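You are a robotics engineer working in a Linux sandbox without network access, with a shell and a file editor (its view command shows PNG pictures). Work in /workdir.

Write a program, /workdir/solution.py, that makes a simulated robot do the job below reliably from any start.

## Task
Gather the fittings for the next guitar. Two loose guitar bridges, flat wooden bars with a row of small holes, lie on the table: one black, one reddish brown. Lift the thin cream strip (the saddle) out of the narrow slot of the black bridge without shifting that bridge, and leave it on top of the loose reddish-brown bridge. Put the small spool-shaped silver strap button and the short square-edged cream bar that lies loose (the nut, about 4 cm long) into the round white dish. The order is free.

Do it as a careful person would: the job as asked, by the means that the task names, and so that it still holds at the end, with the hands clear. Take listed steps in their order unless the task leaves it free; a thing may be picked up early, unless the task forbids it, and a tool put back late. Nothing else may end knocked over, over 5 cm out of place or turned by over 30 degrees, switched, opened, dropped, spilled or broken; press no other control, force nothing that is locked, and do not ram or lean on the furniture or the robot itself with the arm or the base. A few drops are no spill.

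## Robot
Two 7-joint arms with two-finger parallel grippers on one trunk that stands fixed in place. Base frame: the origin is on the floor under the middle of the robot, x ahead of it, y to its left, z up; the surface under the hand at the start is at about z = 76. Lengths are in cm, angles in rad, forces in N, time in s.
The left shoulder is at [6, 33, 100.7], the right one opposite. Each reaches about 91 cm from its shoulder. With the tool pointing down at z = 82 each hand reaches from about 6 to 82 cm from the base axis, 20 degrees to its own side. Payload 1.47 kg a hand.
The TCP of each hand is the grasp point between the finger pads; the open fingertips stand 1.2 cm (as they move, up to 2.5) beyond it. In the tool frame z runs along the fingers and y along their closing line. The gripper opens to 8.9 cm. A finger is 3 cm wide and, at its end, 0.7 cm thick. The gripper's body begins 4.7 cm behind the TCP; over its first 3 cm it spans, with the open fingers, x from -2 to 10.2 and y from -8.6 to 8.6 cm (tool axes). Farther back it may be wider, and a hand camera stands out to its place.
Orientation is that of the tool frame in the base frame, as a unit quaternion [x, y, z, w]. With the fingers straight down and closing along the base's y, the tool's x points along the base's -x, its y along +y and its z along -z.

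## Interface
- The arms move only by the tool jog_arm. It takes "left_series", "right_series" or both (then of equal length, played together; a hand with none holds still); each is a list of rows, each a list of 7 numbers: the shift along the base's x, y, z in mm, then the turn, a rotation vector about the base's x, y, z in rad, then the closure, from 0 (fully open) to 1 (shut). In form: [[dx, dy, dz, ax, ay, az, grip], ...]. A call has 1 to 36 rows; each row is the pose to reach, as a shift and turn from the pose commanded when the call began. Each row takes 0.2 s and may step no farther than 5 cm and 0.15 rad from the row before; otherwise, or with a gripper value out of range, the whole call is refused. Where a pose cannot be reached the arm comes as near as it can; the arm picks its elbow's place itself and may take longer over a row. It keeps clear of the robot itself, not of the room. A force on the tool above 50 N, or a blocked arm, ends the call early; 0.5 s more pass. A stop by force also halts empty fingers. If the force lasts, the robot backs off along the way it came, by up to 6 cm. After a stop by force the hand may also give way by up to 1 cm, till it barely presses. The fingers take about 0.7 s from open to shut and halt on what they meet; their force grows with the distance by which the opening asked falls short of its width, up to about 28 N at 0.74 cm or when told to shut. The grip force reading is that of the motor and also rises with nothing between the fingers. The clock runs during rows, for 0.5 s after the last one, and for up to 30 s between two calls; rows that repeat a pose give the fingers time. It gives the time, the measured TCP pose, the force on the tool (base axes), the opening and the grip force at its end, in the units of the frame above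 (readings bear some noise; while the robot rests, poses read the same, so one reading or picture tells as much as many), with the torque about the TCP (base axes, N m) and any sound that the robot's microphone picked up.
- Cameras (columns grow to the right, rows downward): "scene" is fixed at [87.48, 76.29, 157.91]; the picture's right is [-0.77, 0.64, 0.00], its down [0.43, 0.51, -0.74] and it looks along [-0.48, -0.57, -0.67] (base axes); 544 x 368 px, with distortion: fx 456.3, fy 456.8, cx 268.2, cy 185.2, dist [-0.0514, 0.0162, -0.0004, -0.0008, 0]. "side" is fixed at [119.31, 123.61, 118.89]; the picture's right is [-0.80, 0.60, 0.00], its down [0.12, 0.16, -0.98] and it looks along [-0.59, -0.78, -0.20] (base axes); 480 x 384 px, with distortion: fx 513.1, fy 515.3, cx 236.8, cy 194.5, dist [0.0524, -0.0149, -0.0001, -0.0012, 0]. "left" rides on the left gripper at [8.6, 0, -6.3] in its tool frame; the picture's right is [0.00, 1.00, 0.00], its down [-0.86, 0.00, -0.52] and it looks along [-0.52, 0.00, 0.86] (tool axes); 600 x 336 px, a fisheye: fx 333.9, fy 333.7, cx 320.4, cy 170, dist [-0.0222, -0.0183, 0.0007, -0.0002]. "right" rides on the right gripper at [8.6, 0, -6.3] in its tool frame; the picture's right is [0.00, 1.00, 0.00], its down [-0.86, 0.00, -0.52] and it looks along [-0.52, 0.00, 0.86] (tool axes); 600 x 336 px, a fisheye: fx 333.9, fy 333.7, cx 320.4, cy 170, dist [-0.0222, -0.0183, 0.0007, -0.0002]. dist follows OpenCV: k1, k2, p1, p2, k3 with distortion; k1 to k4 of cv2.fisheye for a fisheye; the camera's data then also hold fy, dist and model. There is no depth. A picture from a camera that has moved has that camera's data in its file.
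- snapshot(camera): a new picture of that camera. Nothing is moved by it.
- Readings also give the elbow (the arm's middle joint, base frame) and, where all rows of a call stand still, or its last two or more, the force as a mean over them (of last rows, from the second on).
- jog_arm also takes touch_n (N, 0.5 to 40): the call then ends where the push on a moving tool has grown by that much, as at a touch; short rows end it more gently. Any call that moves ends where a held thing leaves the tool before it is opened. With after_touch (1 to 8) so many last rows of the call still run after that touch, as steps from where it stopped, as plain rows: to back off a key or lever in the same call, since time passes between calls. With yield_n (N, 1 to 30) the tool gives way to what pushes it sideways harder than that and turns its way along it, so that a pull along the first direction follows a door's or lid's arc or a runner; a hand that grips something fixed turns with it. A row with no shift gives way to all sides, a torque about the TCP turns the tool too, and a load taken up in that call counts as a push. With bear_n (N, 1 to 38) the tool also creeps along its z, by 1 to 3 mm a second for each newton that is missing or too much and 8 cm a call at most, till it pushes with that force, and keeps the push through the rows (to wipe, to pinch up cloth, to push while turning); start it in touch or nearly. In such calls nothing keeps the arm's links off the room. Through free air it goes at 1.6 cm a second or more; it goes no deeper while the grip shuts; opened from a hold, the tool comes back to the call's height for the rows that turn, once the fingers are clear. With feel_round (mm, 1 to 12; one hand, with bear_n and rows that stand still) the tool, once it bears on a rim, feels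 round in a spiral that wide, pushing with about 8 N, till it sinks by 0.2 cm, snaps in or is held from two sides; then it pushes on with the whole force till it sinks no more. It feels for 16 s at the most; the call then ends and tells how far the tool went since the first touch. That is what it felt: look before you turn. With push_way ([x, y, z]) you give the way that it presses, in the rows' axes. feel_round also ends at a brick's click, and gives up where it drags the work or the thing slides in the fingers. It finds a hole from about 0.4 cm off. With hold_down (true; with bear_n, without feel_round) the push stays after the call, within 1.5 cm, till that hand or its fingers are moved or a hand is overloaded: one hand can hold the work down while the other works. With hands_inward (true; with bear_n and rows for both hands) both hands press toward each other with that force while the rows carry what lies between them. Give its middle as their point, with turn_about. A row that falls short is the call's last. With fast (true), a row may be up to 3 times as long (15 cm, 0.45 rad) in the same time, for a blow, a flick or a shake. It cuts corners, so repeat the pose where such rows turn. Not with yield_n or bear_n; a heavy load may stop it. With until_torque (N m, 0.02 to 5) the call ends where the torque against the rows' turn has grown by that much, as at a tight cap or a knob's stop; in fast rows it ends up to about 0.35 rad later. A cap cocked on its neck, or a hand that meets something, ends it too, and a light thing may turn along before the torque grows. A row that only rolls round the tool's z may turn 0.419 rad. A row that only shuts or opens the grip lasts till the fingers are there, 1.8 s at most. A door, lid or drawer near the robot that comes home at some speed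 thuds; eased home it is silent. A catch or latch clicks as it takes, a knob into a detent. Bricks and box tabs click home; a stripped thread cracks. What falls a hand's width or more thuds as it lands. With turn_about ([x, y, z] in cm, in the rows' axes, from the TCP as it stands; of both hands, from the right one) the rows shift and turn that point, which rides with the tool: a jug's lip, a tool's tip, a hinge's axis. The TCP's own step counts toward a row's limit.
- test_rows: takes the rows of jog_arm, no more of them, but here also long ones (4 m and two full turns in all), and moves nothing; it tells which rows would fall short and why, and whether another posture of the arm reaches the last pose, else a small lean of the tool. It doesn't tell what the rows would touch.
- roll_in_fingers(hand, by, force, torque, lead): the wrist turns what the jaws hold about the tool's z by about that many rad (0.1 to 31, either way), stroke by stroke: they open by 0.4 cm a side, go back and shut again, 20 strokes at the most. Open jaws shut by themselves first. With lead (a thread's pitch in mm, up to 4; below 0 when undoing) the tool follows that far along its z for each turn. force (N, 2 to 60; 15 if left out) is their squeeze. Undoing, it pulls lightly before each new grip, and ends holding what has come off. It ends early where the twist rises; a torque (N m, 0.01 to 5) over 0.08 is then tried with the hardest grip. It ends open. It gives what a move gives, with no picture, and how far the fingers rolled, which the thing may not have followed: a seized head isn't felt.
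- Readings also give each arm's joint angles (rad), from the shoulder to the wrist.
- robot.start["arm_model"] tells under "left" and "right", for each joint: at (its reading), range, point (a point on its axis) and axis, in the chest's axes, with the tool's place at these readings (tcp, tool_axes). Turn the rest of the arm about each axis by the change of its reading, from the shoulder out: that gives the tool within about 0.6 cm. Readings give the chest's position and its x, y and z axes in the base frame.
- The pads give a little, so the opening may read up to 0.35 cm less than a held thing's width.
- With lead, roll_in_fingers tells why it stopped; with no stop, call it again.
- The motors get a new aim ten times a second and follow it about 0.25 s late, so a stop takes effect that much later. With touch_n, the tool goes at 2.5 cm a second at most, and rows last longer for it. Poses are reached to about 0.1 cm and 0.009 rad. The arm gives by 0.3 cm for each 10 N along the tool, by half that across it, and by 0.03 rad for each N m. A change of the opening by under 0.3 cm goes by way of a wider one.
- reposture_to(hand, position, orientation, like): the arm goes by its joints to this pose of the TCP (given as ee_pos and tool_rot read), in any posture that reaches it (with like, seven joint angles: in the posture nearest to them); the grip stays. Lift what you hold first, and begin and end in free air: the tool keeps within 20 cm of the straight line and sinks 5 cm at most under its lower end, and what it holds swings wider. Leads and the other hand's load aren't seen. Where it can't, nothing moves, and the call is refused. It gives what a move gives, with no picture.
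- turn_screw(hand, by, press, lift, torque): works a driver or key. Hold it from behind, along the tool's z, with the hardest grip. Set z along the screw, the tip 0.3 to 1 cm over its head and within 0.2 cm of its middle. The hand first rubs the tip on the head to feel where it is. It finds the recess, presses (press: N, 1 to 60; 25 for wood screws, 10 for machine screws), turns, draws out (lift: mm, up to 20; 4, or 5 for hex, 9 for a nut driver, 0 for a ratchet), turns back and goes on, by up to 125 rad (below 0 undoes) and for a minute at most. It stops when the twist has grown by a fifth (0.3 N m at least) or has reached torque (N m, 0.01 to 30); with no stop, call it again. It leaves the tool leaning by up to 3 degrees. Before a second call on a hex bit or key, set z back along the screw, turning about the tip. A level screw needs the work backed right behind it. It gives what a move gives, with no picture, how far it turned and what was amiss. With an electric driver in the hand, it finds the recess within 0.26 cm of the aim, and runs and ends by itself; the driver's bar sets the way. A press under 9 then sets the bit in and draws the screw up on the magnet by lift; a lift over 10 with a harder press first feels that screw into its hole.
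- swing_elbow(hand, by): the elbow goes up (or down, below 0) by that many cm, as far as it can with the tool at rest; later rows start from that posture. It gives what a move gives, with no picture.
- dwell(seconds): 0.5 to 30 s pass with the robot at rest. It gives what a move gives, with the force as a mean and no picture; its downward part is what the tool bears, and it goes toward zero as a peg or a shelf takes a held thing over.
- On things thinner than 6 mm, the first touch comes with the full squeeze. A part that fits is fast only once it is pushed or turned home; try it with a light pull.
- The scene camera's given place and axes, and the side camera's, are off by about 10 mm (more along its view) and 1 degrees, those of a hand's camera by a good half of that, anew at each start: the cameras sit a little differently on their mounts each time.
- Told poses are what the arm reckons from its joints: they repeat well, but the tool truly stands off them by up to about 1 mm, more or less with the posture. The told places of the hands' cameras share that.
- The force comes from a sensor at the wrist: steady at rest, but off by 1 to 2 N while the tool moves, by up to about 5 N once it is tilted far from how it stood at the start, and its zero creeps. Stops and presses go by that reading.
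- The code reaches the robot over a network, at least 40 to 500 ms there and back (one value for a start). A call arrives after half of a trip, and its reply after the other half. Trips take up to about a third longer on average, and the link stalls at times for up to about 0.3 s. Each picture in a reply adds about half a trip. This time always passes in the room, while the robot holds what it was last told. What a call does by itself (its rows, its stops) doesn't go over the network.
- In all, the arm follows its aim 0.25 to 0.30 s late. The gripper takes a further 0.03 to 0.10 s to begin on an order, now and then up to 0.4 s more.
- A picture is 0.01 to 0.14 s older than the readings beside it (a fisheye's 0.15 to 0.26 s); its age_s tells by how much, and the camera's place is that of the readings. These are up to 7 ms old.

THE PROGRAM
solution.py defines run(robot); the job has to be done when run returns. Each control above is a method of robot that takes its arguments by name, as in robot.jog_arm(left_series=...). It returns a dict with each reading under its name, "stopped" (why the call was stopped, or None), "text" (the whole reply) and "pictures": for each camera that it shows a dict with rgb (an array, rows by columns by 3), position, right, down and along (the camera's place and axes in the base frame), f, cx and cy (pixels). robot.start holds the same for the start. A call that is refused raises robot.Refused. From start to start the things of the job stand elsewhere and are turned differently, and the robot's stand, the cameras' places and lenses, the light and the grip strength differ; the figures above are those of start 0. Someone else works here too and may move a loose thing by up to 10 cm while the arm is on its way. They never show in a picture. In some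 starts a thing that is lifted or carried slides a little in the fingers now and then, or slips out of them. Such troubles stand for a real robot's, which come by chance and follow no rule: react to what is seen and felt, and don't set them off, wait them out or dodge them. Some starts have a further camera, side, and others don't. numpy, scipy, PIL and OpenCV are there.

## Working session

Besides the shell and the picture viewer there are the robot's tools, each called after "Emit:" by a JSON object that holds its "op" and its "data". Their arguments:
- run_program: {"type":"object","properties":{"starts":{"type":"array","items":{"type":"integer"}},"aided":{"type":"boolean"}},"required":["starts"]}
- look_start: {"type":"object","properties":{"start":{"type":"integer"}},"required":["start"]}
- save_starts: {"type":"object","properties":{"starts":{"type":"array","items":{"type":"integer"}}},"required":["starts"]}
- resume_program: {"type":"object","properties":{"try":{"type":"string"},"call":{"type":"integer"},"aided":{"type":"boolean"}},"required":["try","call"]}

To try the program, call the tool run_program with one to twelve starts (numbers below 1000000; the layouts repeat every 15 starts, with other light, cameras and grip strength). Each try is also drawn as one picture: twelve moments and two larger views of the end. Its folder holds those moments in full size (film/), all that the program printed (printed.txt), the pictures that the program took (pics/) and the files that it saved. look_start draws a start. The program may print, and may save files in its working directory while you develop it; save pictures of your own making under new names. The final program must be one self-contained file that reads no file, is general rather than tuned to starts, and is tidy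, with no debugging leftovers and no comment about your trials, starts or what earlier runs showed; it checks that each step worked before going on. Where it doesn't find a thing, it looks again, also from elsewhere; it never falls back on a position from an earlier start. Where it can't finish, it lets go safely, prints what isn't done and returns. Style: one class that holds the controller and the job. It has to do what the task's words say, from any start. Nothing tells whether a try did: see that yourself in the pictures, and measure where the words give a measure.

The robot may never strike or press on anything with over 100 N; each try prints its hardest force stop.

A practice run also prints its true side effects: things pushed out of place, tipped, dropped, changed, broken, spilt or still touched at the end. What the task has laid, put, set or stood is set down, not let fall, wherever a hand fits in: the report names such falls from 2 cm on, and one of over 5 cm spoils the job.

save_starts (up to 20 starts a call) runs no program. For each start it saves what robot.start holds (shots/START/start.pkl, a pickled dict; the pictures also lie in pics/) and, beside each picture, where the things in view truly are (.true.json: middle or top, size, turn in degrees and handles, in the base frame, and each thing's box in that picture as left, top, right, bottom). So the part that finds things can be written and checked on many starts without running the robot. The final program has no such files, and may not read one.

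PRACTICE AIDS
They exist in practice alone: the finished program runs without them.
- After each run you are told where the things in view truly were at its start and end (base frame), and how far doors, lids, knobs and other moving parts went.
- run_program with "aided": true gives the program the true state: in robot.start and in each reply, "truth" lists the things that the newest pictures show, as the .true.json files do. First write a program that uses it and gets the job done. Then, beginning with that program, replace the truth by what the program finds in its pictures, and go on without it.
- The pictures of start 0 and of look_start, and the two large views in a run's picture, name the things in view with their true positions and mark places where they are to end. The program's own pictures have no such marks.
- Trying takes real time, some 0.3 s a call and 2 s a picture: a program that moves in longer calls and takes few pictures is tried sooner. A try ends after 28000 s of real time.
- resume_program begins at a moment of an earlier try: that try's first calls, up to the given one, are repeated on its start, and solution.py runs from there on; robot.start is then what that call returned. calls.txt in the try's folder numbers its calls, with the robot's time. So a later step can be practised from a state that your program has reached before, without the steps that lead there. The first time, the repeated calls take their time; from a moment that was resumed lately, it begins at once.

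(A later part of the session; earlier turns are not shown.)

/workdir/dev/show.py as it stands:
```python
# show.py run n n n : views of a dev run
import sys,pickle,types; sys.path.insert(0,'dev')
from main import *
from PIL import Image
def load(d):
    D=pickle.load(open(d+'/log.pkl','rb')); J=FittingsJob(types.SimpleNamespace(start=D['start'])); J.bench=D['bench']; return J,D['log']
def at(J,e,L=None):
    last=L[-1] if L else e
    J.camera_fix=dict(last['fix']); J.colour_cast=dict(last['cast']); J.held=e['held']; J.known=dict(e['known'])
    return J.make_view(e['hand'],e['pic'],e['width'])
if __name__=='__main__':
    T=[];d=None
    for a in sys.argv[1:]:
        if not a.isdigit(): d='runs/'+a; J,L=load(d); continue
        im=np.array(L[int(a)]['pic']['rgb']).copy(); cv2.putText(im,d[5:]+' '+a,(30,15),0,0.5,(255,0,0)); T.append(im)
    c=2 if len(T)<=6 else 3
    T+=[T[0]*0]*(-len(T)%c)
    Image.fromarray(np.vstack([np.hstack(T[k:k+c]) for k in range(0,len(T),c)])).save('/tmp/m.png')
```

```bash
cd /workdir && awk '$1+0>515 {p=1} p' runs/010_start43/dev.txt | grep -v "find rosewood\|find dish" | cut -c1-200
```

```text
 515.2    TRUTH bone saddle [69.2, 20.3, 77.1] -33.0 -> [69.2, 20.3, 80.9] -33.0 4
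 515.2 look 71 pick left [69.34 20.24 83.44 -0.58] q [ 0.22  0.74 -0.04  2.74] w 0.27
         holes 0.05
         holes 1.00
 515.2 HELD saddle 0.27
         closed 0.0
 520.8 DROPPED saddle [65.88 14.75 83.44 -0.88]
 528.6    TRUTH bone saddle [69.2, 20.3, 80.9] -33.0 -> [66.2, 15.2, 76.4] -51.0 90
 528.6 look 72 look_closely left [45.16  1.53 90.55 -3.15] q [0.28 0.19 0.42 0.73] w 2.48
         bars upright 
         bars flat 
 528.6 ARRIVED saddle False
 533.3 look 73 look_closely left [65.88 14.75 90.5  -2.77] q [0.11 0.61 0.26 0.76] w 2.48
         find saddle 73 flat 0.90 [66.4 15.1] err(+0.20,+0.09,0.1)
 541.2 look 74 look_closely left [68.29 12.77 86.8  -0.89] q [ 0.37  0.74 -0.09  2.53] w 2.48
         find saddle 74 flat 0.94 [66.25 15.25] err(-0.01,+0.07,0.0) | flat 0.47 [75.33  7.36] err(+11.84,+2.16,45.4)
 545.2 look 75 line_up left [66.25 15.25 81.31 -0.89] q [ 0.33  0.7  -0.05  2.51] w 2.29
         bars flat flat 0.92 [66.18 15.37] err(-0.14,+0.09,0.0)
 551.9 touch pick [66.27 15.26 78.84 -0.89] off 0.33
         closed 0.0
 555.7 PICKFAIL saddle RuntimeError('the fingers did not close on it') 2.31
 563.9    TRUTH bone saddle [66.2, 15.2, 76.4] -51.0 -> [65.9, 15.0, 76.4] -47.0 90
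 563.9 look 76 look_closely left [45.51  1.32 90.55 -3.17] q [0.36 0.19 0.33 0.7 ] w 2.52
         bars upright 
         bars flat 
 563.9 ARRIVED saddle False
 572.5 look 77 look_closely left [68.14 12.92 86.8  -0.89] q [ 0.36  0.73 -0.07  2.54] w 2.52
         find saddle 77 flat 0.90 [65.99 15.03] err(+0.04,+0.09,-0.2) | upright 0.38 [55.4  14.32] err(-6.67,-8.14,43.5)
 577.4 look 78 line_up left [63.95 17.23 81.31 -0.82] q [ 0.35  0.61 -0.1   2.53] w 2.29
         bars flat flat 0.84 [65.84 15.19] err(-0.18,+0.08,-0.3) | flat 0.24 [63.17 12.19] err(+0.19,-3.91,66.5)
 583.3 touch pick [63.95 17.23 78.75 -0.82] off 0.24
         closed 0.92
 589.1 HELD saddle 0.92
 596.1    TRUTH bone saddle [65.9, 15.0, 76.4] -47.0 -> [47.0, 1.2, 80.6] 178.0 90
 596.1 look 79 place left [49.97  1.17 82.92 -3.17] q [0.29 0.44 0.37 0.74] w 0.88
 599.3    TRUTH bone saddle [47.0, 1.2, 80.6] 178.0 -> [42.4, 1.4, 88.3] 178.0 90
 599.3 look 80 look_closely left [45.47  1.32 90.55 -3.17] q [0.28 0.2  0.42 0.72] w 0.88
 602.5    TRUTH bone saddle [42.4, 1.4, 88.3] 178.0 -> [46.3, 1.0, 80.6] 178.0 89
 602.5 look 81 place left [49.28  0.9  82.92 -3.17] q [0.27 0.43 0.4  0.75] w 0.88
 605.5    TRUTH bone saddle [46.3, 1.0, 80.6] 178.0 -> [41.8, 1.2, 88.2] 178.0 89
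 605.5 look 82 look_closely left [44.78  1.04 90.55 -3.17] q [0.25 0.19 0.46 0.73] w 0.88
 608.7    TRUTH bone saddle [41.8, 1.2, 88.2] 178.0 -> [46.3, 1.1, 80.6] 178.0 89
 608.7 look 83 place left [49.32  0.94 82.92 -3.18] q [0.27 0.43 0.39 0.75] w 0.88
 611.8    TRUTH bone saddle [46.3, 1.1, 80.6] 178.0 -> [41.8, 1.2, 88.3] 178.0 89
 611.8 look 84 look_closely left [44.83  1.09 90.55 -3.18] q [0.26 0.19 0.45 0.72] w 0.88
 615.4    TRUTH bone saddle [41.8, 1.2, 88.3] 178.0 -> [47.1, 1.4, 80.6] 178.0 89
 615.4 look 85 place left [50.05  1.19 82.92 -3.17] q [0.28 0.44 0.38 0.73] w 0.88
 618.5    TRUTH bone saddle [47.1, 1.4, 80.6] 178.0 -> [42.5, 1.5, 88.2] 178.0 89
 618.5 look 86 look_closely left [45.55  1.33 90.55 -3.17] q [0.27 0.2  0.43 0.71] w 0.88
 621.6    TRUTH bone saddle [42.5, 1.5, 88.2] 178.0 -> [46.3, 1.0, 80.6] 178.0 89
 621.6 look 87 place left [49.29  0.9  82.92 -3.18] q [0.26 0.43 0.41 0.76] w 0.88
 624.8    TRUTH bone saddle [46.3, 1.0, 80.6] 178.0 -> [41.7, 1.2, 88.3] 178.0 90
 624.8 look 88 look_closely left [44.79  1.06 90.55 -3.18] q [0.24 0.19 0.47 0.73] w 0.88
 628.0    TRUTH bone saddle [41.7, 1.2, 88.3] 178.0 -> [46.2, 1.1, 80.6] 178.0 90
 628.0 look 89 place left [49.25  0.96 82.92 -3.18] q [0.27 0.43 0.4  0.75] w 0.88
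 631.0    TRUTH bone saddle [46.2, 1.1, 80.6] 178.0 -> [41.7, 1.3, 88.2] 178.0 90
 631.0 look 90 look_closely left [44.75  1.14 90.55 -3.18] q [0.25 0.19 0.46 0.72] w 0.88
 634.4    TRUTH bone saddle [41.7, 1.3, 88.2] 178.0 -> [47.0, 1.2, 80.6] 178.0 90
 634.4 look 91 place left [50.02  1.1  82.92 -3.18] q [0.27 0.44 0.39 0.74] w 0.88
 637.5    TRUTH bone saddle [47.0, 1.2, 80.6] 178.0 -> [42.5, 1.4, 88.3] 178.0 90
 637.5 look 92 look_closely left [45.53  1.27 90.55 -3.18] q [0.26 0.2  0.44 0.71] w 0.88
 640.8    TRUTH bone saddle [42.5, 1.4, 88.3] 178.0 -> [46.3, 1.1, 80.7] 178.0 90
 640.8 look 93 place left [49.27  0.93 82.92 -3.18] q [0.26 0.43 0.42 0.76] w 0.88
 643.9    TRUTH bone saddle [46.3, 1.1, 80.7] 178.0 -> [41.8, 1.3, 88.2] 178.0 90
 643.9 look 94 look_closely left [44.77  1.1  90.55 -3.18] q [0.24 0.19 0.47 0.73] w 0.88
 643.9 SET ASIDE {'left'}
 654.5 touch set_down [43.93 -8.64 78.52 -3.36] off -0.0
 660.9    TRUTH bone saddle [41.8, 1.3, 88.2] 178.0 -> [41.0, -8.0, 76.1] 168.0 90
 660.9 look 95 look_closely left [45.51  1.33 90.55 -3.17] q [0.26 0.2  0.44 0.72] w 2.52
         bars upright 
         bars flat 
 660.9 ARRIVED saddle False
 664.4 look 96 look_closely left [38.07 -7.36 86.3  -3.36] q [0.42 0.31 0.51 0.83] w 2.52
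         find saddle 96 flat 0.95 [41.15 -8.18] err(-0.18,+0.14,-0.3)
 668.3 look 97 line_up left [41.15 -8.18 81.31 -3.36] q [0.45 0.48 0.45 0.84] w 2.25
         bars flat flat 0.88 [41.39 -8.3 ] err(-0.45,+0.21,-0.3)
 674.2 touch pick [41.14 -8.24 78.54 -3.36] off 0.03
         closed 0.92
 679.9 HELD saddle 0.92
 682.7    TRUTH bone saddle [41.0, -8.0, 76.1] 168.0 -> [46.8, 1.3, 80.6] 178.0 90
 682.7 look 98 place left [46.94  1.25 82.92 -3.17] q [0.29 0.36 0.39 0.76] w 0.88
 685.2 look 99 place left [46.96  1.24 82.92 -3.18] q [0.29 0.36 0.39 0.76] w 0.88
 687.7 look 100 place left [46.97  1.25 82.92 -3.18] q [0.29 0.36 0.39 0.76] w 0.88
 690.2 look 101 place left [46.97  1.25 82.92 -3.18] q [0.29 0.36 0.39 0.76] w 0.88
 692.7 look 102 place left [46.97  1.25 82.92 -3.18] q [0.29 0.36 0.39 0.76] w 0.88
 695.2 look 103 place left [46.98  1.25 82.92 -3.18] q [0.29 0.36 0.39 0.76] w 0.88
 697.7 look 104 place left [46.99  1.25 82.92 -3.18] q [0.29 0.36 0.39 0.76] w 0.88
 700.2 look 105 place left [46.97  1.25 82.92 -3.18] q [0.29 0.36 0.39 0.76] w 0.88
 700.2 SET ASIDE {'left'}
 710.6 touch set_down [47.   -9.   78.56 -3.31] off 0.04
 717.1    TRUTH bone saddle [46.8, 1.3, 80.6] 178.0 -> [46.8, -9.0, 76.1] 170.0 90
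 717.1 look 106 look_closely left [45.48  1.3  90.55 -3.18] q [0.3  0.2  0.39 0.71] w 2.52
         bars upright 
         bars flat 
 717.1 ARRIVED saddle False
 720.4 look 107 look_closely left [44.04 -8.48 86.3  -3.31] q [0.47 0.45 0.41 0.8 ] w 2.52
         find saddle 107 flat 0.97 [46.98 -9.21] err(-0.21,+0.18,-0.0)
 723.7 look 108 line_up left [46.98 -9.21 81.31 -3.32] q [0.49 0.61 0.37 0.79] w 2.25
         bars flat flat 0.92 [47.23 -9.26] err(-0.46,+0.18,-0.0)
 729.5 touch pick [46.98 -9.21 78.53 -3.32] off 0.02
         closed 0.0
 733.1 PICKFAIL saddle RuntimeError('the fingers did not close on it') 2.29
 735.9    TRUTH bone saddle [46.8, -9.0, 76.1] 170.0 -> [48.0, -3.4, 76.1] 171.0 90
 735.9 look 109 look_closely left [45.44  1.35 90.55 -3.17] q [0.33 0.19 0.37 0.7 ] w 2.48
         bars upright upright 0.35 [48.58 -2.99] err(-0.50,-0.49,-0.4)
         bars flat flat 0.80 [48.33 -3.41] err(-0.32,-0.05,-0.6)
 735.9 ARRIVED saddle False
 739.4 look 110 look_closely left [44.02 -8.69 86.8  -3.32] q [0.48 0.45 0.4  0.79] w 2.48
         find saddle 110 flat 0.96 [48.16 -3.8 ] err(-0.22,+0.37,-0.7)
 742.4 look 111 look_closely left [45.2  -3.3  86.8  -3.31] q [0.39 0.34 0.39 0.69] w 2.48
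         find saddle 111 flat 0.96 [48.22 -3.64] err(-0.25,+0.20,-0.6)
 745.6 look 112 line_up left [48.22 -3.64 81.31 -3.31] q [0.41 0.51 0.34 0.69] w 2.31
         bars flat flat 0.94 [48.44 -3.69] err(-0.48,+0.22,-0.6)
 751.5 touch pick [48.21 -3.65 78.53 -3.31] off 0.02
         closed 0.88
 757.2 HELD saddle 0.88
 759.2    TRUTH bone saddle [48.0, -3.4, 76.1] 171.0 -> [46.8, 1.3, 80.6] 178.0 89
 759.2 look 113 place left [47.03  1.25 82.92 -3.17] q [0.35 0.36 0.33 0.73] w 0.88
 761.8 look 114 place left [46.99  1.2  82.92 -3.18] q [0.35 0.36 0.33 0.73] w 0.88
 764.4 look 115 place left [47.    1.23 82.92 -3.18] q [0.35 0.36 0.33 0.73] w 0.88
 767.0 look 116 place left [46.99  1.23 82.92 -3.18] q [0.35 0.36 0.33 0.73] w 0.88
 769.5 look 117 place left [47.    1.23 82.92 -3.18] q [0.35 0.36 0.33 0.73] w 0.88
 772.2 JOGFAIL RuntimeError('it slipped out of the fingers') ['deliver', 'place', 'carry', 'carry', 'travel'] [47.    1.23 82.92 -3.18] [46.96  1.26 82.95 -3.18] [0.349, 0.356, 0.326, 2.023, -0.157, 0
 774.4    TRUTH bone saddle [46.8, 1.3, 80.5] 178.0 -> [44.8, 7.3, 76.1] -156.0 90
 774.4 look 118 look_closely left [45.5   1.28 90.55 -3.18] q [0.34 0.2  0.36 0.7 ] w 2.48
         bars upright upright 0.17 [45.48  6.94] err(-0.47,+0.61,-0.1)
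         bars flat flat 0.95 [45.3   6.86] err(-0.27,+0.60,0.1)
 774.4 ARRIVED saddle False
 777.0 look 119 look_closely left [46.96  1.26 90.5  -3.16] q [0.34 0.24 0.35 0.71] w 2.48
         find saddle 119 flat 0.95 [45.15  7.01] err(-0.21,+0.41,-0.1)
 780.8 look 120 look_closely left [42.41  5.8  86.8  -2.73] q [0.33 0.09 0.31 1.09] w 2.48
         find saddle 120 flat 0.96 [45.08  7.19] err(-0.21,+0.22,0.0)
 784.3 look 121 line_up left [45.08  7.19 81.31 -2.72] q [0.31 0.24 0.27 1.07] w 2.29
         bars flat flat 0.91 [45.32  7.29] err(-0.47,+0.22,0.1)
 790.3 touch pick [45.08  7.18 78.52 -2.72] off 0.01
         closed 0.88
 796.1 HELD saddle 0.88
 798.5    TRUTH bone saddle [44.8, 7.3, 76.1] -156.0 -> [46.8, 1.3, 80.5] 178.0 88
 798.5 look 122 place left [47.    1.26 82.92 -3.17] q [0.34 0.35 0.34 0.74] w 0.88
 801.0    TRUTH bone saddle [46.8, 1.3, 80.5] 178.0 -> [46.8, 1.8, 79.0] 178.0 68
 801.0 look 123 place left [47.01  1.25 82.92 -3.18] q [0.34 0.35 0.34 0.74] w 0.88
 803.4 JOGFAIL RuntimeError('it slipped out of the fingers') ['deliver', 'place', 'carry', 'carry', 'travel'] [47.    1.24 82.92 -3.18] [46.99  1.3  82.93 -3.17] [0.337, 0.354, 0.339, 2.03, -0.164, 0.
 805.6    TRUTH bone saddle [46.8, 1.8, 79.0] 178.0 -> [49.0, -2.8, 76.1] -162.0 90
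 805.6 look 124 look_closely left [45.5   1.29 90.55 -3.18] q [0.33 0.19 0.37 0.71] w 2.48
         bars upright upright 0.34 [49.35 -2.4 ] err(-0.46,-0.27,-0.3)
         bars flat flat 0.80 [49.29 -2.78] err(-0.28,+0.07,-0.3)
 805.6 ARRIVED saddle False
 808.3 look 125 look_closely left [46.99  1.3  90.5  -3.16] q [0.32 0.23 0.36 0.71] w 2.48
         find saddle 125 flat 0.96 [49.2  -2.84] err(-0.18,+0.10,-0.3)
 812.1 look 126 look_closely left [46.35 -3.75 86.8  -2.83] q [0.45 0.37 0.33 1.15] w 2.48
         find saddle 126 flat 0.93 [49.23 -2.89] err(-0.20,+0.15,-0.3)
 815.4 look 127 line_up left [47.33 -3.49 81.31 -2.83] q [0.46 0.48 0.29 1.16] w 2.29
         bars flat flat 0.88 [49.38 -2.85] err(-0.34,+0.16,-0.4)
 821.3 touch pick [47.33 -3.5  78.56 -2.84] off 0.05
         closed 0.92
 826.9 HELD saddle 0.92
 829.2    TRUTH bone saddle [49.0, -2.8, 76.1] -162.0 -> [46.8, 1.2, 80.5] 178.0 91
 829.2 look 128 place left [44.97  1.32 82.92 -3.17] q [0.34 0.31 0.36 0.77] w 0.88
 831.7 look 129 place left [44.95  1.31 82.92 -3.18] q [0.34 0.31 0.36 0.76] w 0.88
 838.9 touch set_down [41.89  1.43 79.44 -3.18] off 0.02
 844.5    TRUTH bone saddle [46.8, 1.2, 80.5] 178.0 -> [43.7, 1.4, 77.0] 178.0 90
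 844.5 look 130 look_closely left [45.39  1.3  90.55 -3.18] q [0.32 0.19 0.38 0.71] w 2.52
         bars upright upright 0.36 [44.15  1.55] err(-0.45,-0.16,-0.0)
         bars flat flat 0.99 [43.82  1.26] err(-0.12,+0.13,-0.3)
 844.5 ARRIVED saddle True
 857.6 look 131 look_closely right [ 50.57 -32.46  89.5   -2.78] q [ 0.26  0.01 -0.25 -0.36] w 2.48
 857.6 ARRIVED nut True
 860.0 look 132 look_closely right [ 50.57 -32.52  89.5   -2.76] q [ 0.26  0.01 -0.25 -0.39] w 2.48
 860.0 ARRIVED button True
 866.2 END 85.926838753
```

```bash
cd /workdir && awk '$1+0>590 && $1+0<830 {p=1} $1+0>830{p=0} p' runs/010_start43/dev.txt | grep  "find rosewood\| place " | cut -c1-200 | head -50; python3 dev/show.py 010_start43 79 80 98 99 010_start38 33 35
```

```text
 596.1 look 79 place left [49.97  1.17 82.92 -3.17] q [0.29 0.44 0.37 0.74] w 0.88
         find rosewood 79 
         find rosewood 80 rosewood 0.84 [43.28  1.09] err(-0.50,-0.43,0.2)
 602.5 look 81 place left [49.28  0.9  82.92 -3.17] q [0.27 0.43 0.4  0.75] w 0.88
         find rosewood 81 
         find rosewood 82 rosewood 0.84 [43.33  1.14] err(-0.46,-0.38,0.1)
 608.7 look 83 place left [49.32  0.94 82.92 -3.18] q [0.27 0.43 0.39 0.75] w 0.88
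         find rosewood 83 
         find rosewood 84 rosewood 0.84 [44.05  1.38] err(+0.25,-0.11,0.1)
 615.4 look 85 place left [50.05  1.19 82.92 -3.17] q [0.28 0.44 0.38 0.73] w 0.88
         find rosewood 85 
         find rosewood 86 rosewood 0.84 [43.29  1.11] err(-0.49,-0.40,-0.1)
 621.6 look 87 place left [49.29  0.9  82.92 -3.18] q [0.26 0.43 0.41 0.76] w 0.88
         find rosewood 87 
         find rosewood 88 rosewood 0.84 [43.25  1.2 ] err(-0.54,-0.32,-0.2)
 628.0 look 89 place left [49.25  0.96 82.92 -3.18] q [0.27 0.43 0.4  0.75] w 0.88
         find rosewood 89 
         find rosewood 90 rosewood 0.84 [44.03  1.33] err(+0.23,-0.16,-0.2)
 634.4 look 91 place left [50.02  1.1  82.92 -3.18] q [0.27 0.44 0.39 0.74] w 0.88
         find rosewood 91 
         find rosewood 92 rosewood 0.84 [43.27  1.15] err(-0.52,-0.36,-0.2)
 640.8 look 93 place left [49.27  0.93 82.92 -3.18] q [0.26 0.43 0.42 0.76] w 0.88
         find rosewood 93 
         find rosewood 94 rosewood 0.84 [44.01  1.38] err(+0.21,-0.11,0.1)
         find rosewood 95 rosewood 1.00 [43.94  1.34] err(+0.15,-0.15,0.2)
 682.7 look 98 place left [46.94  1.25 82.92 -3.17] q [0.29 0.36 0.39 0.76] w 0.88
         find rosewood 98 rosewood 0.50 [43.97  1.34] err(+0.17,-0.15,0.0)
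 685.2 look 99 place left [46.96  1.24 82.92 -3.18] q [0.29 0.36 0.39 0.76] w 0.88
         find rosewood 99 rosewood 0.50 [43.97  1.35] err(+0.17,-0.14,-0.0)
 687.7 look 100 place left [46.97  1.25 82.92 -3.18] q [0.29 0.36 0.39 0.76] w 0.88
         find rosewood 100 rosewood 0.50 [43.97  1.36] err(+0.18,-0.14,-0.0)
 690.2 look 101 place left [46.97  1.25 82.92 -3.18] q [0.29 0.36 0.39 0.76] w 0.88
         find rosewood 101 rosewood 0.50 [43.97  1.36] err(+0.18,-0.14,-0.0)
 692.7 look 102 place left [46.97  1.25 82.92 -3.18] q [0.29 0.36 0.39 0.76] w 0.88
         find rosewood 102 rosewood 0.50 [43.98  1.35] err(+0.18,-0.14,-0.0)
 695.2 look 103 place left [46.98  1.25 82.92 -3.18] q [0.29 0.36 0.39 0.76] w 0.88
         find rosewood 103 rosewood 0.50 [43.99  1.36] err(+0.20,-0.14,-0.1)
 697.7 look 104 place left [46.99  1.25 82.92 -3.18] q [0.29 0.36 0.39 0.76] w 0.88
         find rosewood 104 rosewood 0.50 [43.98  1.35] err(+0.18,-0.14,-0.0)
 700.2 look 105 place left [46.97  1.25 82.92 -3.18] q [0.29 0.36 0.39 0.76] w 0.88
         find rosewood 105 rosewood 0.50 [43.98  1.36] err(+0.18,-0.14,-0.0)
         find rosewood 106 rosewood 1.00 [43.94  1.39] err(+0.15,-0.10,0.2)
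         find rosewood 109 rosewood 1.00 [44.03  1.35] err(+0.23,-0.15,0.2)
 759.2 look 113 place left [47.03  1.25 82.92 -3.17] q [0.35 0.36 0.33 0.73] w 0.88
         find rosewood 113 rosewood 0.50 [43.99  1.31] err(+0.20,-0.18,-0.1)
 761.8 look 114 place left [46.99  1.2  82.92 -3.18] q [0.35 0.36 0.33 0.73] w 0.88
         find rosewood 114 rosewood 0.50 [44.    1.34] err(+0.21,-0.16,-0.1)
 764.4 look 115 place left [47.    1.23 82.92 -3.18] q [0.35 0.36 0.33 0.73] w 0.88
         find rosewood 115 rosewood 0.50 [43.99  1.34] err(+0.19,-0.16,-0.1)
 767.0 look 116 place left [46.99  1.23 82.92 -3.18] q [0.35 0.36 0.33 0.73] w 0.88
```

View /tmp/m.png

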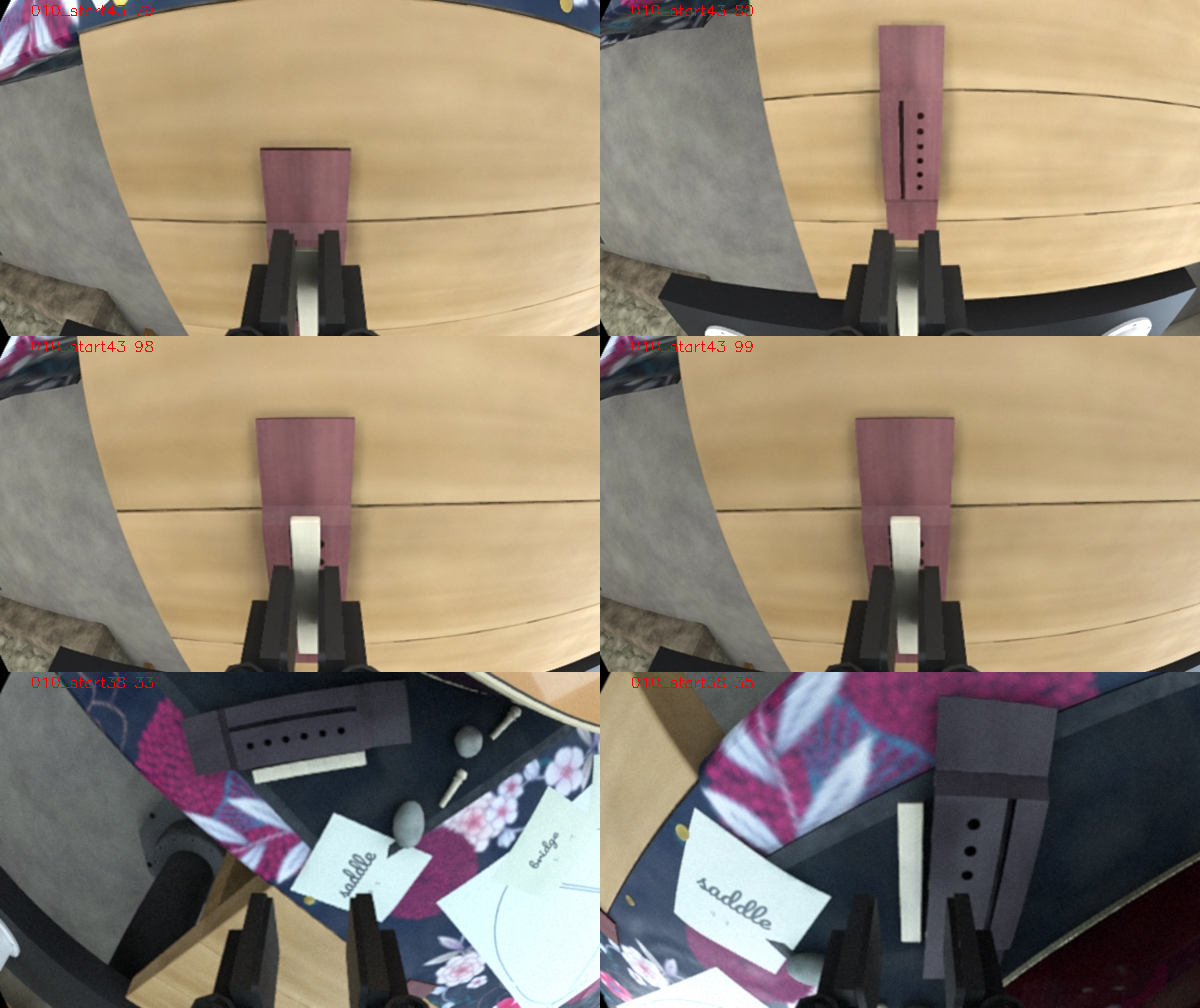

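```bash
cd /workdir && awk '/DROPPED saddle/{p=1} p' runs/010_start33/dev.txt | cut -c1-200 | head -40; echo; awk '$1+0>60 && $1+0<280 {p=1} $1+0>280{p=0} p' runs/010_start43/dev.txt | grep -v "find rosewood\|find dish\|ARRIVED" | cut -c1-170 | head -70
```

```text
 183.8 DROPPED saddle [65.64  2.07 83.44 -0.6 ]
 190.6    TRUTH bone saddle [74.2, 15.4, 80.8] -32.0 -> [65.7, 2.0, 76.5] -34.0 2
 190.6 look 29 look_closely left [51.8   3.29 90.55 -2.86] q [0.5  0.31 0.09 0.88] w 2.5
         find rosewood 29 rosewood 1.00 [51.01  2.97] err(+0.41,-0.05,0.6)
         bars upright upright 0.19 [46.36  9.12] err(-20.01,-4.92,75.1) | upright 0.16 [43.67  6.67] err(-20.88,-8.45,77.4)
         bars flat 
 190.6 ARRIVED saddle False
 193.6 look 30 look_closely left [65.64  2.07 90.5  -2.76] q [0.45 0.79 0.04 0.87] w 2.5
         find saddle 30 upright 0.76 [66.07  2.15] err(+0.23,+0.33,0.6)
 201.3 look 31 look_closely left [68.58  0.5  87.4  -0.58] q [ 0.59  1.04 -0.29  2.95] w 2.5
         find saddle 31 
 205.9 look 32 survey left [ 62.   18.  100.   -0.6] q [ 0.57  0.38 -0.39  2.71] w 2.5
 209.1 look 33 survey left [64.  16.  99.  -1.6] q [ 0.46  0.47 -0.23  1.77] w 2.5
 213.0 look 34 survey left [ 58.    6.  101.   -2.7] q [ 0.5   0.38 -0.02  0.92] w 2.5
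 217.8 look 35 survey left [48.  -2.  98.  -1.7] q [ 0.74  0.25 -0.05  2.13] w 2.5
         find saddle 32 upright 0.48 [66.26  2.33] err(+0.28,+0.58,0.0) | upright 0.36 [70.89  0.89] err(+4.92,+1.98,57.2)
         find saddle 33 upright 0.64 [66.19  2.62] err(+0.05,+0.79,0.3)
         find saddle 34 upright 0.67 [66.05  2.31] err(+0.12,+0.46,0.5) | upright 0.53 [ 57.83 -32.55] err(+12.80,-33.05,-72.9)
         find saddle 35 upright 0.53 [65.65  2.59] err(-0.37,+0.46,1.7) | upright 0.37 [70.69  0.39] err(+5.04,+1.46,57.2)
 230.9 look 36 look_closely left [68.56  0.65 87.4  -0.58] q [ 0.56  1.03 -0.22  2.96] w 2.5
         find saddle 36 
 246.4 look 37 look_closely right [ 56.96 -35.43  87.4   -1.87] q [ 0.1   0.24 -0.15 -1.35] w 2.5
         find saddle 37 upright 0.42 [ 51.75 -24.13] err(+3.05,-29.46,-78.6)
 250.0 look 38 look_closely right [ 50.6  -26.9   87.4   -1.96] q [ 0.22  0.06 -0.09 -1.04] w 2.5
         find saddle 38 
 253.9 look 39 look_closely right [ 51.94 -35.37  87.4   -1.5 ] q [ 0.1   0.09 -0.15 -1.7 ] w 2.5
         find saddle 39 upright 0.44 [ 51.27 -26.53] err(+3.99,-31.72,-37.0) | upright 0.38 [ 58.51 -24.49] err(+8.85,-25.98,-43.2)
 256.7 look 40 look_closely right [ 52.25 -29.37  87.4   -1.24] q [ 0.15  0.1  -0.07 -1.82] w 2.5
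         find saddle 40 upright 0.41 [ 57.82 -31.5 ] err(+12.20,-32.18,-85.3)
 260.9 look 41 look_closely right [ 56.35 -34.11  87.4   -2.08] q [ 0.14  0.23 -0.17 -1.11] w 2.5
         find saddle 41 
 265.0 look 42 look_closely right [ 59.17 -27.42  87.4   -1.35] q [ 0.19  0.32 -0.09 -1.7 ] w 2.5
         find saddle 42 upright 0.44 [ 55.04 -32.39] err(+10.40,-34.47,12.0)
 272.2 look 43 look_closely right [ 52.26 -31.27  87.4   -3.52] q [ 0.34  0.1  -0.3   0.39] w 2.5
         find saddle 43 
 284.5 look 44 survey left [ 44.    4.  104.   -2.2] q [ 0.68 -0.   -0.03  1.59] w 2.5
 287.5 look 45 survey left [64.   2.  96.  -1.6] q [ 0.6   0.72 -0.19  1.97] w 2.5
 290.7 look 46 survey left [ 64.   30.  101.   -1.2] q [ 0.34  0.38 -0.36  1.9 ] w 2.5
 294.1 look 47 survey left [ 58.   28.  104.   -0.4] q [ 0.49  0.16 -0.43  2.79] w 2.5
         find saddle 44 upright 0.57 [ 59.78 -30.95] err(+13.52,-30.62,-49.1) | upright 0.42 [ 52.47 -30.44] err(+7.17,-34.29,-67.6)

  60.5 DROPPED nut [ 50.39 -27.14  82.98  -3.4 ]
  62.8    TRUTH bone nut [38.0, -5.6, 76.3] 167.0 -> [51.9, -27.5, 76.3] -156.0 0
  62.8 look 6 look_closely right [ 50.4  -30.1   89.5   -3.49] q [ 0.43  0.01 -0.37  0.41] w 2.48
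  65.1 look 7 look_closely right [ 50.39 -27.14  90.5   -3.42] q [ 0.46  0.   -0.33  0.41] w 2.48
         find nut 7 nut on edge 0.41 [ 52.01 -27.53] err(-0.09,+0.07,-3.1) | nut 0.35 [ 50.12 -28.57] err(+2.07,+0.26,11.7)
  70.1 look 8 look_closely right [ 49.21 -28.6   87.4   -2.78] q [ 0.43  0.01 -0.34 -0.27] w 2.48
         find nut 8 nut on edge 0.55 [ 52.21 -27.36] err(-0.34,-0.00,-0.7)
  73.9 look 9 line_up right [ 52.21 -27.36  82.62  -2.74] q [ 0.42  0.21 -0.3  -0.36] w 1.99
         bars nut on edge nut on edge 0.58 [ 52.51 -27.22] err(-0.67,-0.01,-0.0) | nut on edge 0.36 [ 55.19 -31.44] err(-1.40,+4.94,88.0)
  78.9 touch pick [ 52.2  -27.35  82.04  -2.72] off 3.52
  78.9 PICKFAIL nut RuntimeError('the fingers did not come down beside it') 1.99
  81.1 look 10 look_closely right [ 50.36 -32.1   89.5   -2.81] q [ 0.44  0.01 -0.42 -0.31] w 2.48
  83.9 look 11 look_closely right [ 49.45 -28.55  87.4   -2.74] q [ 0.47  0.02 -0.37 -0.31] w 2.48
         find nut 11 nut on edge 0.57 [ 52.26 -27.3 ] err(-0.41,-0.04,-0.1)
  87.7 look 12 line_up right [ 54.59 -26.27  82.62  -2.72] q [ 0.45  0.28 -0.32 -0.37] w 1.99
         bars nut on edge nut on edge 0.60 [ 52.64 -27.15] err(-0.82,-0.02,0.4) | nut on edge 0.18 [ 56.24 -28.58] err(-3.53,+2.75,-61.0)
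  92.5 touch pick [ 54.6  -26.28  82.04  -2.72] off 3.52
  92.5 PICKFAIL nut RuntimeError('the fingers did not come down beside it') 1.99
  95.0 look 13 look_closely right [ 50.35 -32.12  89.5   -2.81] q [ 0.4   0.   -0.39 -0.31] w 2.48
  97.7 look 14 look_closely right [ 49.52 -28.51  87.4   -2.72] q [ 0.44  0.02 -0.34 -0.33] w 2.48
         find nut 14 nut on edge 0.60 [ 52.22 -27.32] err(-0.37,-0.04,0.3) | nut 0.35 [ 48.95 -30.83] err(+4.05,+1.84,41.4)
 101.5 look 15 line_up right [ 49.9  -28.37  82.62  -2.72] q [ 0.43  0.13 -0.32 -0.37] w 1.99
         bars nut on edge nut on edge 0.51 [ 52.34 -27.29] err(-0.49,-0.02,0.5) | nut on edge 0.48 [ 55.96 -31.6 ] err(-2.04,+5.40,87.9)
 106.5 touch pick [ 49.91 -28.39  82.05  -2.71] off 3.53
 106.5 PICKFAIL nut RuntimeError('the fingers did not come down beside it') 1.99
 108.7 look 16 look_closely right [ 50.36 -32.23  89.5   -2.78] q [ 0.38  0.   -0.36 -0.35] w 2.48
 111.4 look 17 look_closely right [ 49.49 -28.55  87.4   -2.72] q [ 0.41  0.02 -0.31 -0.32] w 2.48
         find nut 17 nut on edge 0.61 [ 52.24 -27.31] err(-0.39,-0.04,0.8)
 118.4 look 18 line_up right [ 52.24 -27.31  82.33  -4.28] q [ 0.43  0.21 -0.31  1.19] w 5.27
         bars nut on edge nut on edge 0.45 [ 49.   -32.01] err(+4.49,+2.94,80.1) | nut on edge 0.42 [ 56.61 -29.25] err(-3.59,+3.52,86.1)
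 118.4 PICKFAIL nut RuntimeError('it is no longer under the hand') 5.27
 121.4 look 19 look_closely right [ 52.13 -28.33  89.5   -4.36] q [ 0.43  0.07 -0.34  1.3 ] w 2.48
 127.5 look 20 look_closely right [ 49.52 -28.57  87.4   -2.71] q [ 0.39  0.02 -0.29 -0.34] w 2.48
         find nut 20 nut on edge 0.60 [ 52.21 -27.32] err(-0.36,-0.04,0.1)
 134.6 look 21 line_up right [ 52.21 -27.32  82.33  -1.15] q [ 0.41  0.21 -0.29 -1.93] w 5.27
         bars nut on edge nut on edge 0.55 [ 51.77 -26.95] err(-0.11,-0.56,0.6) | nut on edge 0.40 [ 50.83 -31.74] err(+2.71,+3.44,20.1)
 139.5 touch pick [ 52.21 -27.32  81.72  -1.15] off 3.49
 139.5 PICKFAIL nut RuntimeError('the fingers did not come down beside it') 5.27
 142.1 look 22 look_closely right [ 54.25 -33.94  89.5   -1.23] q [ 0.32  0.13 -0.35 -1.97] w 2.48
 148.5 look 23 look_closely right [ 49.47 -28.54  87.4   -2.72] q [ 0.41  0.02 -0.3  -0.32] w 2.48
         find nut 23 nut on edge 0.55 [ 52.27 -27.3 ] err(-0.42,-0.04,-0.2)
 160.5 look 24 survey right [ 30. -12. 106.   0.] q [ 1.08 -0.57 -0.27 -2.26] w 2.48
 164.6 look 25 survey right [ 56.  -10.  101.   -0.3] q [ 0.9   0.28 -0.55 -2.51] w 2.48
 169.6 look 26 survey right [62.  -6.  99.  -1.5] q [ 0.88  0.62 -0.67 -1.39] w 2.48
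 174.5 look 27 survey right [ 66.  -12.   96.   -2.7] q [ 0.86  0.76 -0.87 -0.39] w 2.48
         find nut 24 nut on edge 0.60 [ 56.96 -29.64] err(-3.75,+4.01,-53.6) | nut on edge 0.60 [ 53.79 -35.41] err(+1.50,+8.00,-55.9)
         find nut 25 nut 0.70 [ 52.01 -27.45] err(-0.12,+0.00,0.6) | nut on edge 0.57 [ 50.38 -33.56] err(+3.85,+4.91,76.3)
         find nut 26 nut 0.58 [ 51.98 -27.39] err(-0.12,-0.07,0.4) | nut on edge 0.40 [27.14 -5.41] err(+13.64,-30.25,65.0)
         find nut 27 nut on edge 0.49 [ 48.17 -34.84] err(+6.40,+5.18,-79.9) | nut on edge 0.47 [ 53.81 -35.69] err(+1.59,+8.26,23.3)
 187.3 look 28 look_closely right [ 49.28 -28.7   86.6   -2.71] q [ 1.41  0.11 -1.32 -0.44] w 2.48
         find nut 28 nut on edge 0.59 [ 52.2  -27.35] err(-0.33,-0.01,0.3)
 187.3 REPOSTURE right [ 52.2  -27.35  82.62  -2.72]
 195.8 look 29 line_up right [ 52.2  -27.35  82.62  -2.72] q [ 0.18  0.2  -0.06 -0.32] w 1.99
         bars nut on edge nut on edge 0.60 [ 52.54 -27.21] err(-0.70,-0.01,0.7) | nut on edge 0.34 [ 55.07 -30.9 ] err(-1.52,+4.39,-77.1)
 200.9 touch pick [ 52.2  -27.36  82.02  -2.71] off 3.5
 200.9 PICKFAIL nut RuntimeError('the fingers did not come down beside it') 1.99
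 203.1 look 30 look_closely right [ 50.41 -32.22  89.5   -2.79] q [ 0.12  0.   -0.1  -0.33] w 2.48
 205.8 look 31 look_closely right [ 49.46 -28.59  87.4   -2.72] q [ 0.16  0.02 -0.06 -0.32] w 2.48
         find nut 31 nut on edge 0.56 [ 52.23 -27.32] err(-0.38,-0.03,-0.2)
 209.6 look 32 line_up right [ 54.57 -26.29  82.62  -2.73] q [ 0.17  0.26 -0.04 -0.29] w 1.99
         bars nut on edge nut on edge 0.62 [ 52.67 -27.13] err(-0.86,-0.03,0.2) | nut on edge 0.19 [ 56.47 -28.74] err(-3.67,+2.99,-57.4)
 214.7 touch pick [ 54.57 -26.29  82.02  -2.72] off 3.5
 214.7 PICKFAIL nut RuntimeError('the fingers did not come down beside it') 1.99
 217.3 look 33 look_closely right [ 50.32 -32.13  89.5   -2.82] q [ 0.11  0.   -0.09 -0.3 ] w 2.48
 220.0 look 34 look_closely right [ 49.49 -28.53  87.4   -2.73] q [ 0.15  0.01 -0.05 -0.32] w 2.48
         find nut 34 nut on edge 0.57 [ 52.24 -27.32] err(-0.38,-0.02,-0.2)
 227.0 look 35 line_up right [ 52.52 -27.96  82.33  -4.3 ] q [ 0.19  0.21 -0.09  1.24] w 5.27
         bars nut on edge nut on edge 0.44 [ 48.53 -29.49] err(+3.89,+0.45,69.3) | nut on edge 0.44 [ 48.93 -31.7 ] err(+4.42,+2.63,82.3)
 232.1 touch pick [ 52.52 -27.96  81.75  -4.3 ] off 3.52
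 232.1 PICKFAIL nut RuntimeError('the fingers did not come down beside it') 5.27
```

```bash
cd /workdir && python3 dev/show.py 010_start33 30 31 36 010_start43 8 9 22
```

```text
(no output)
```

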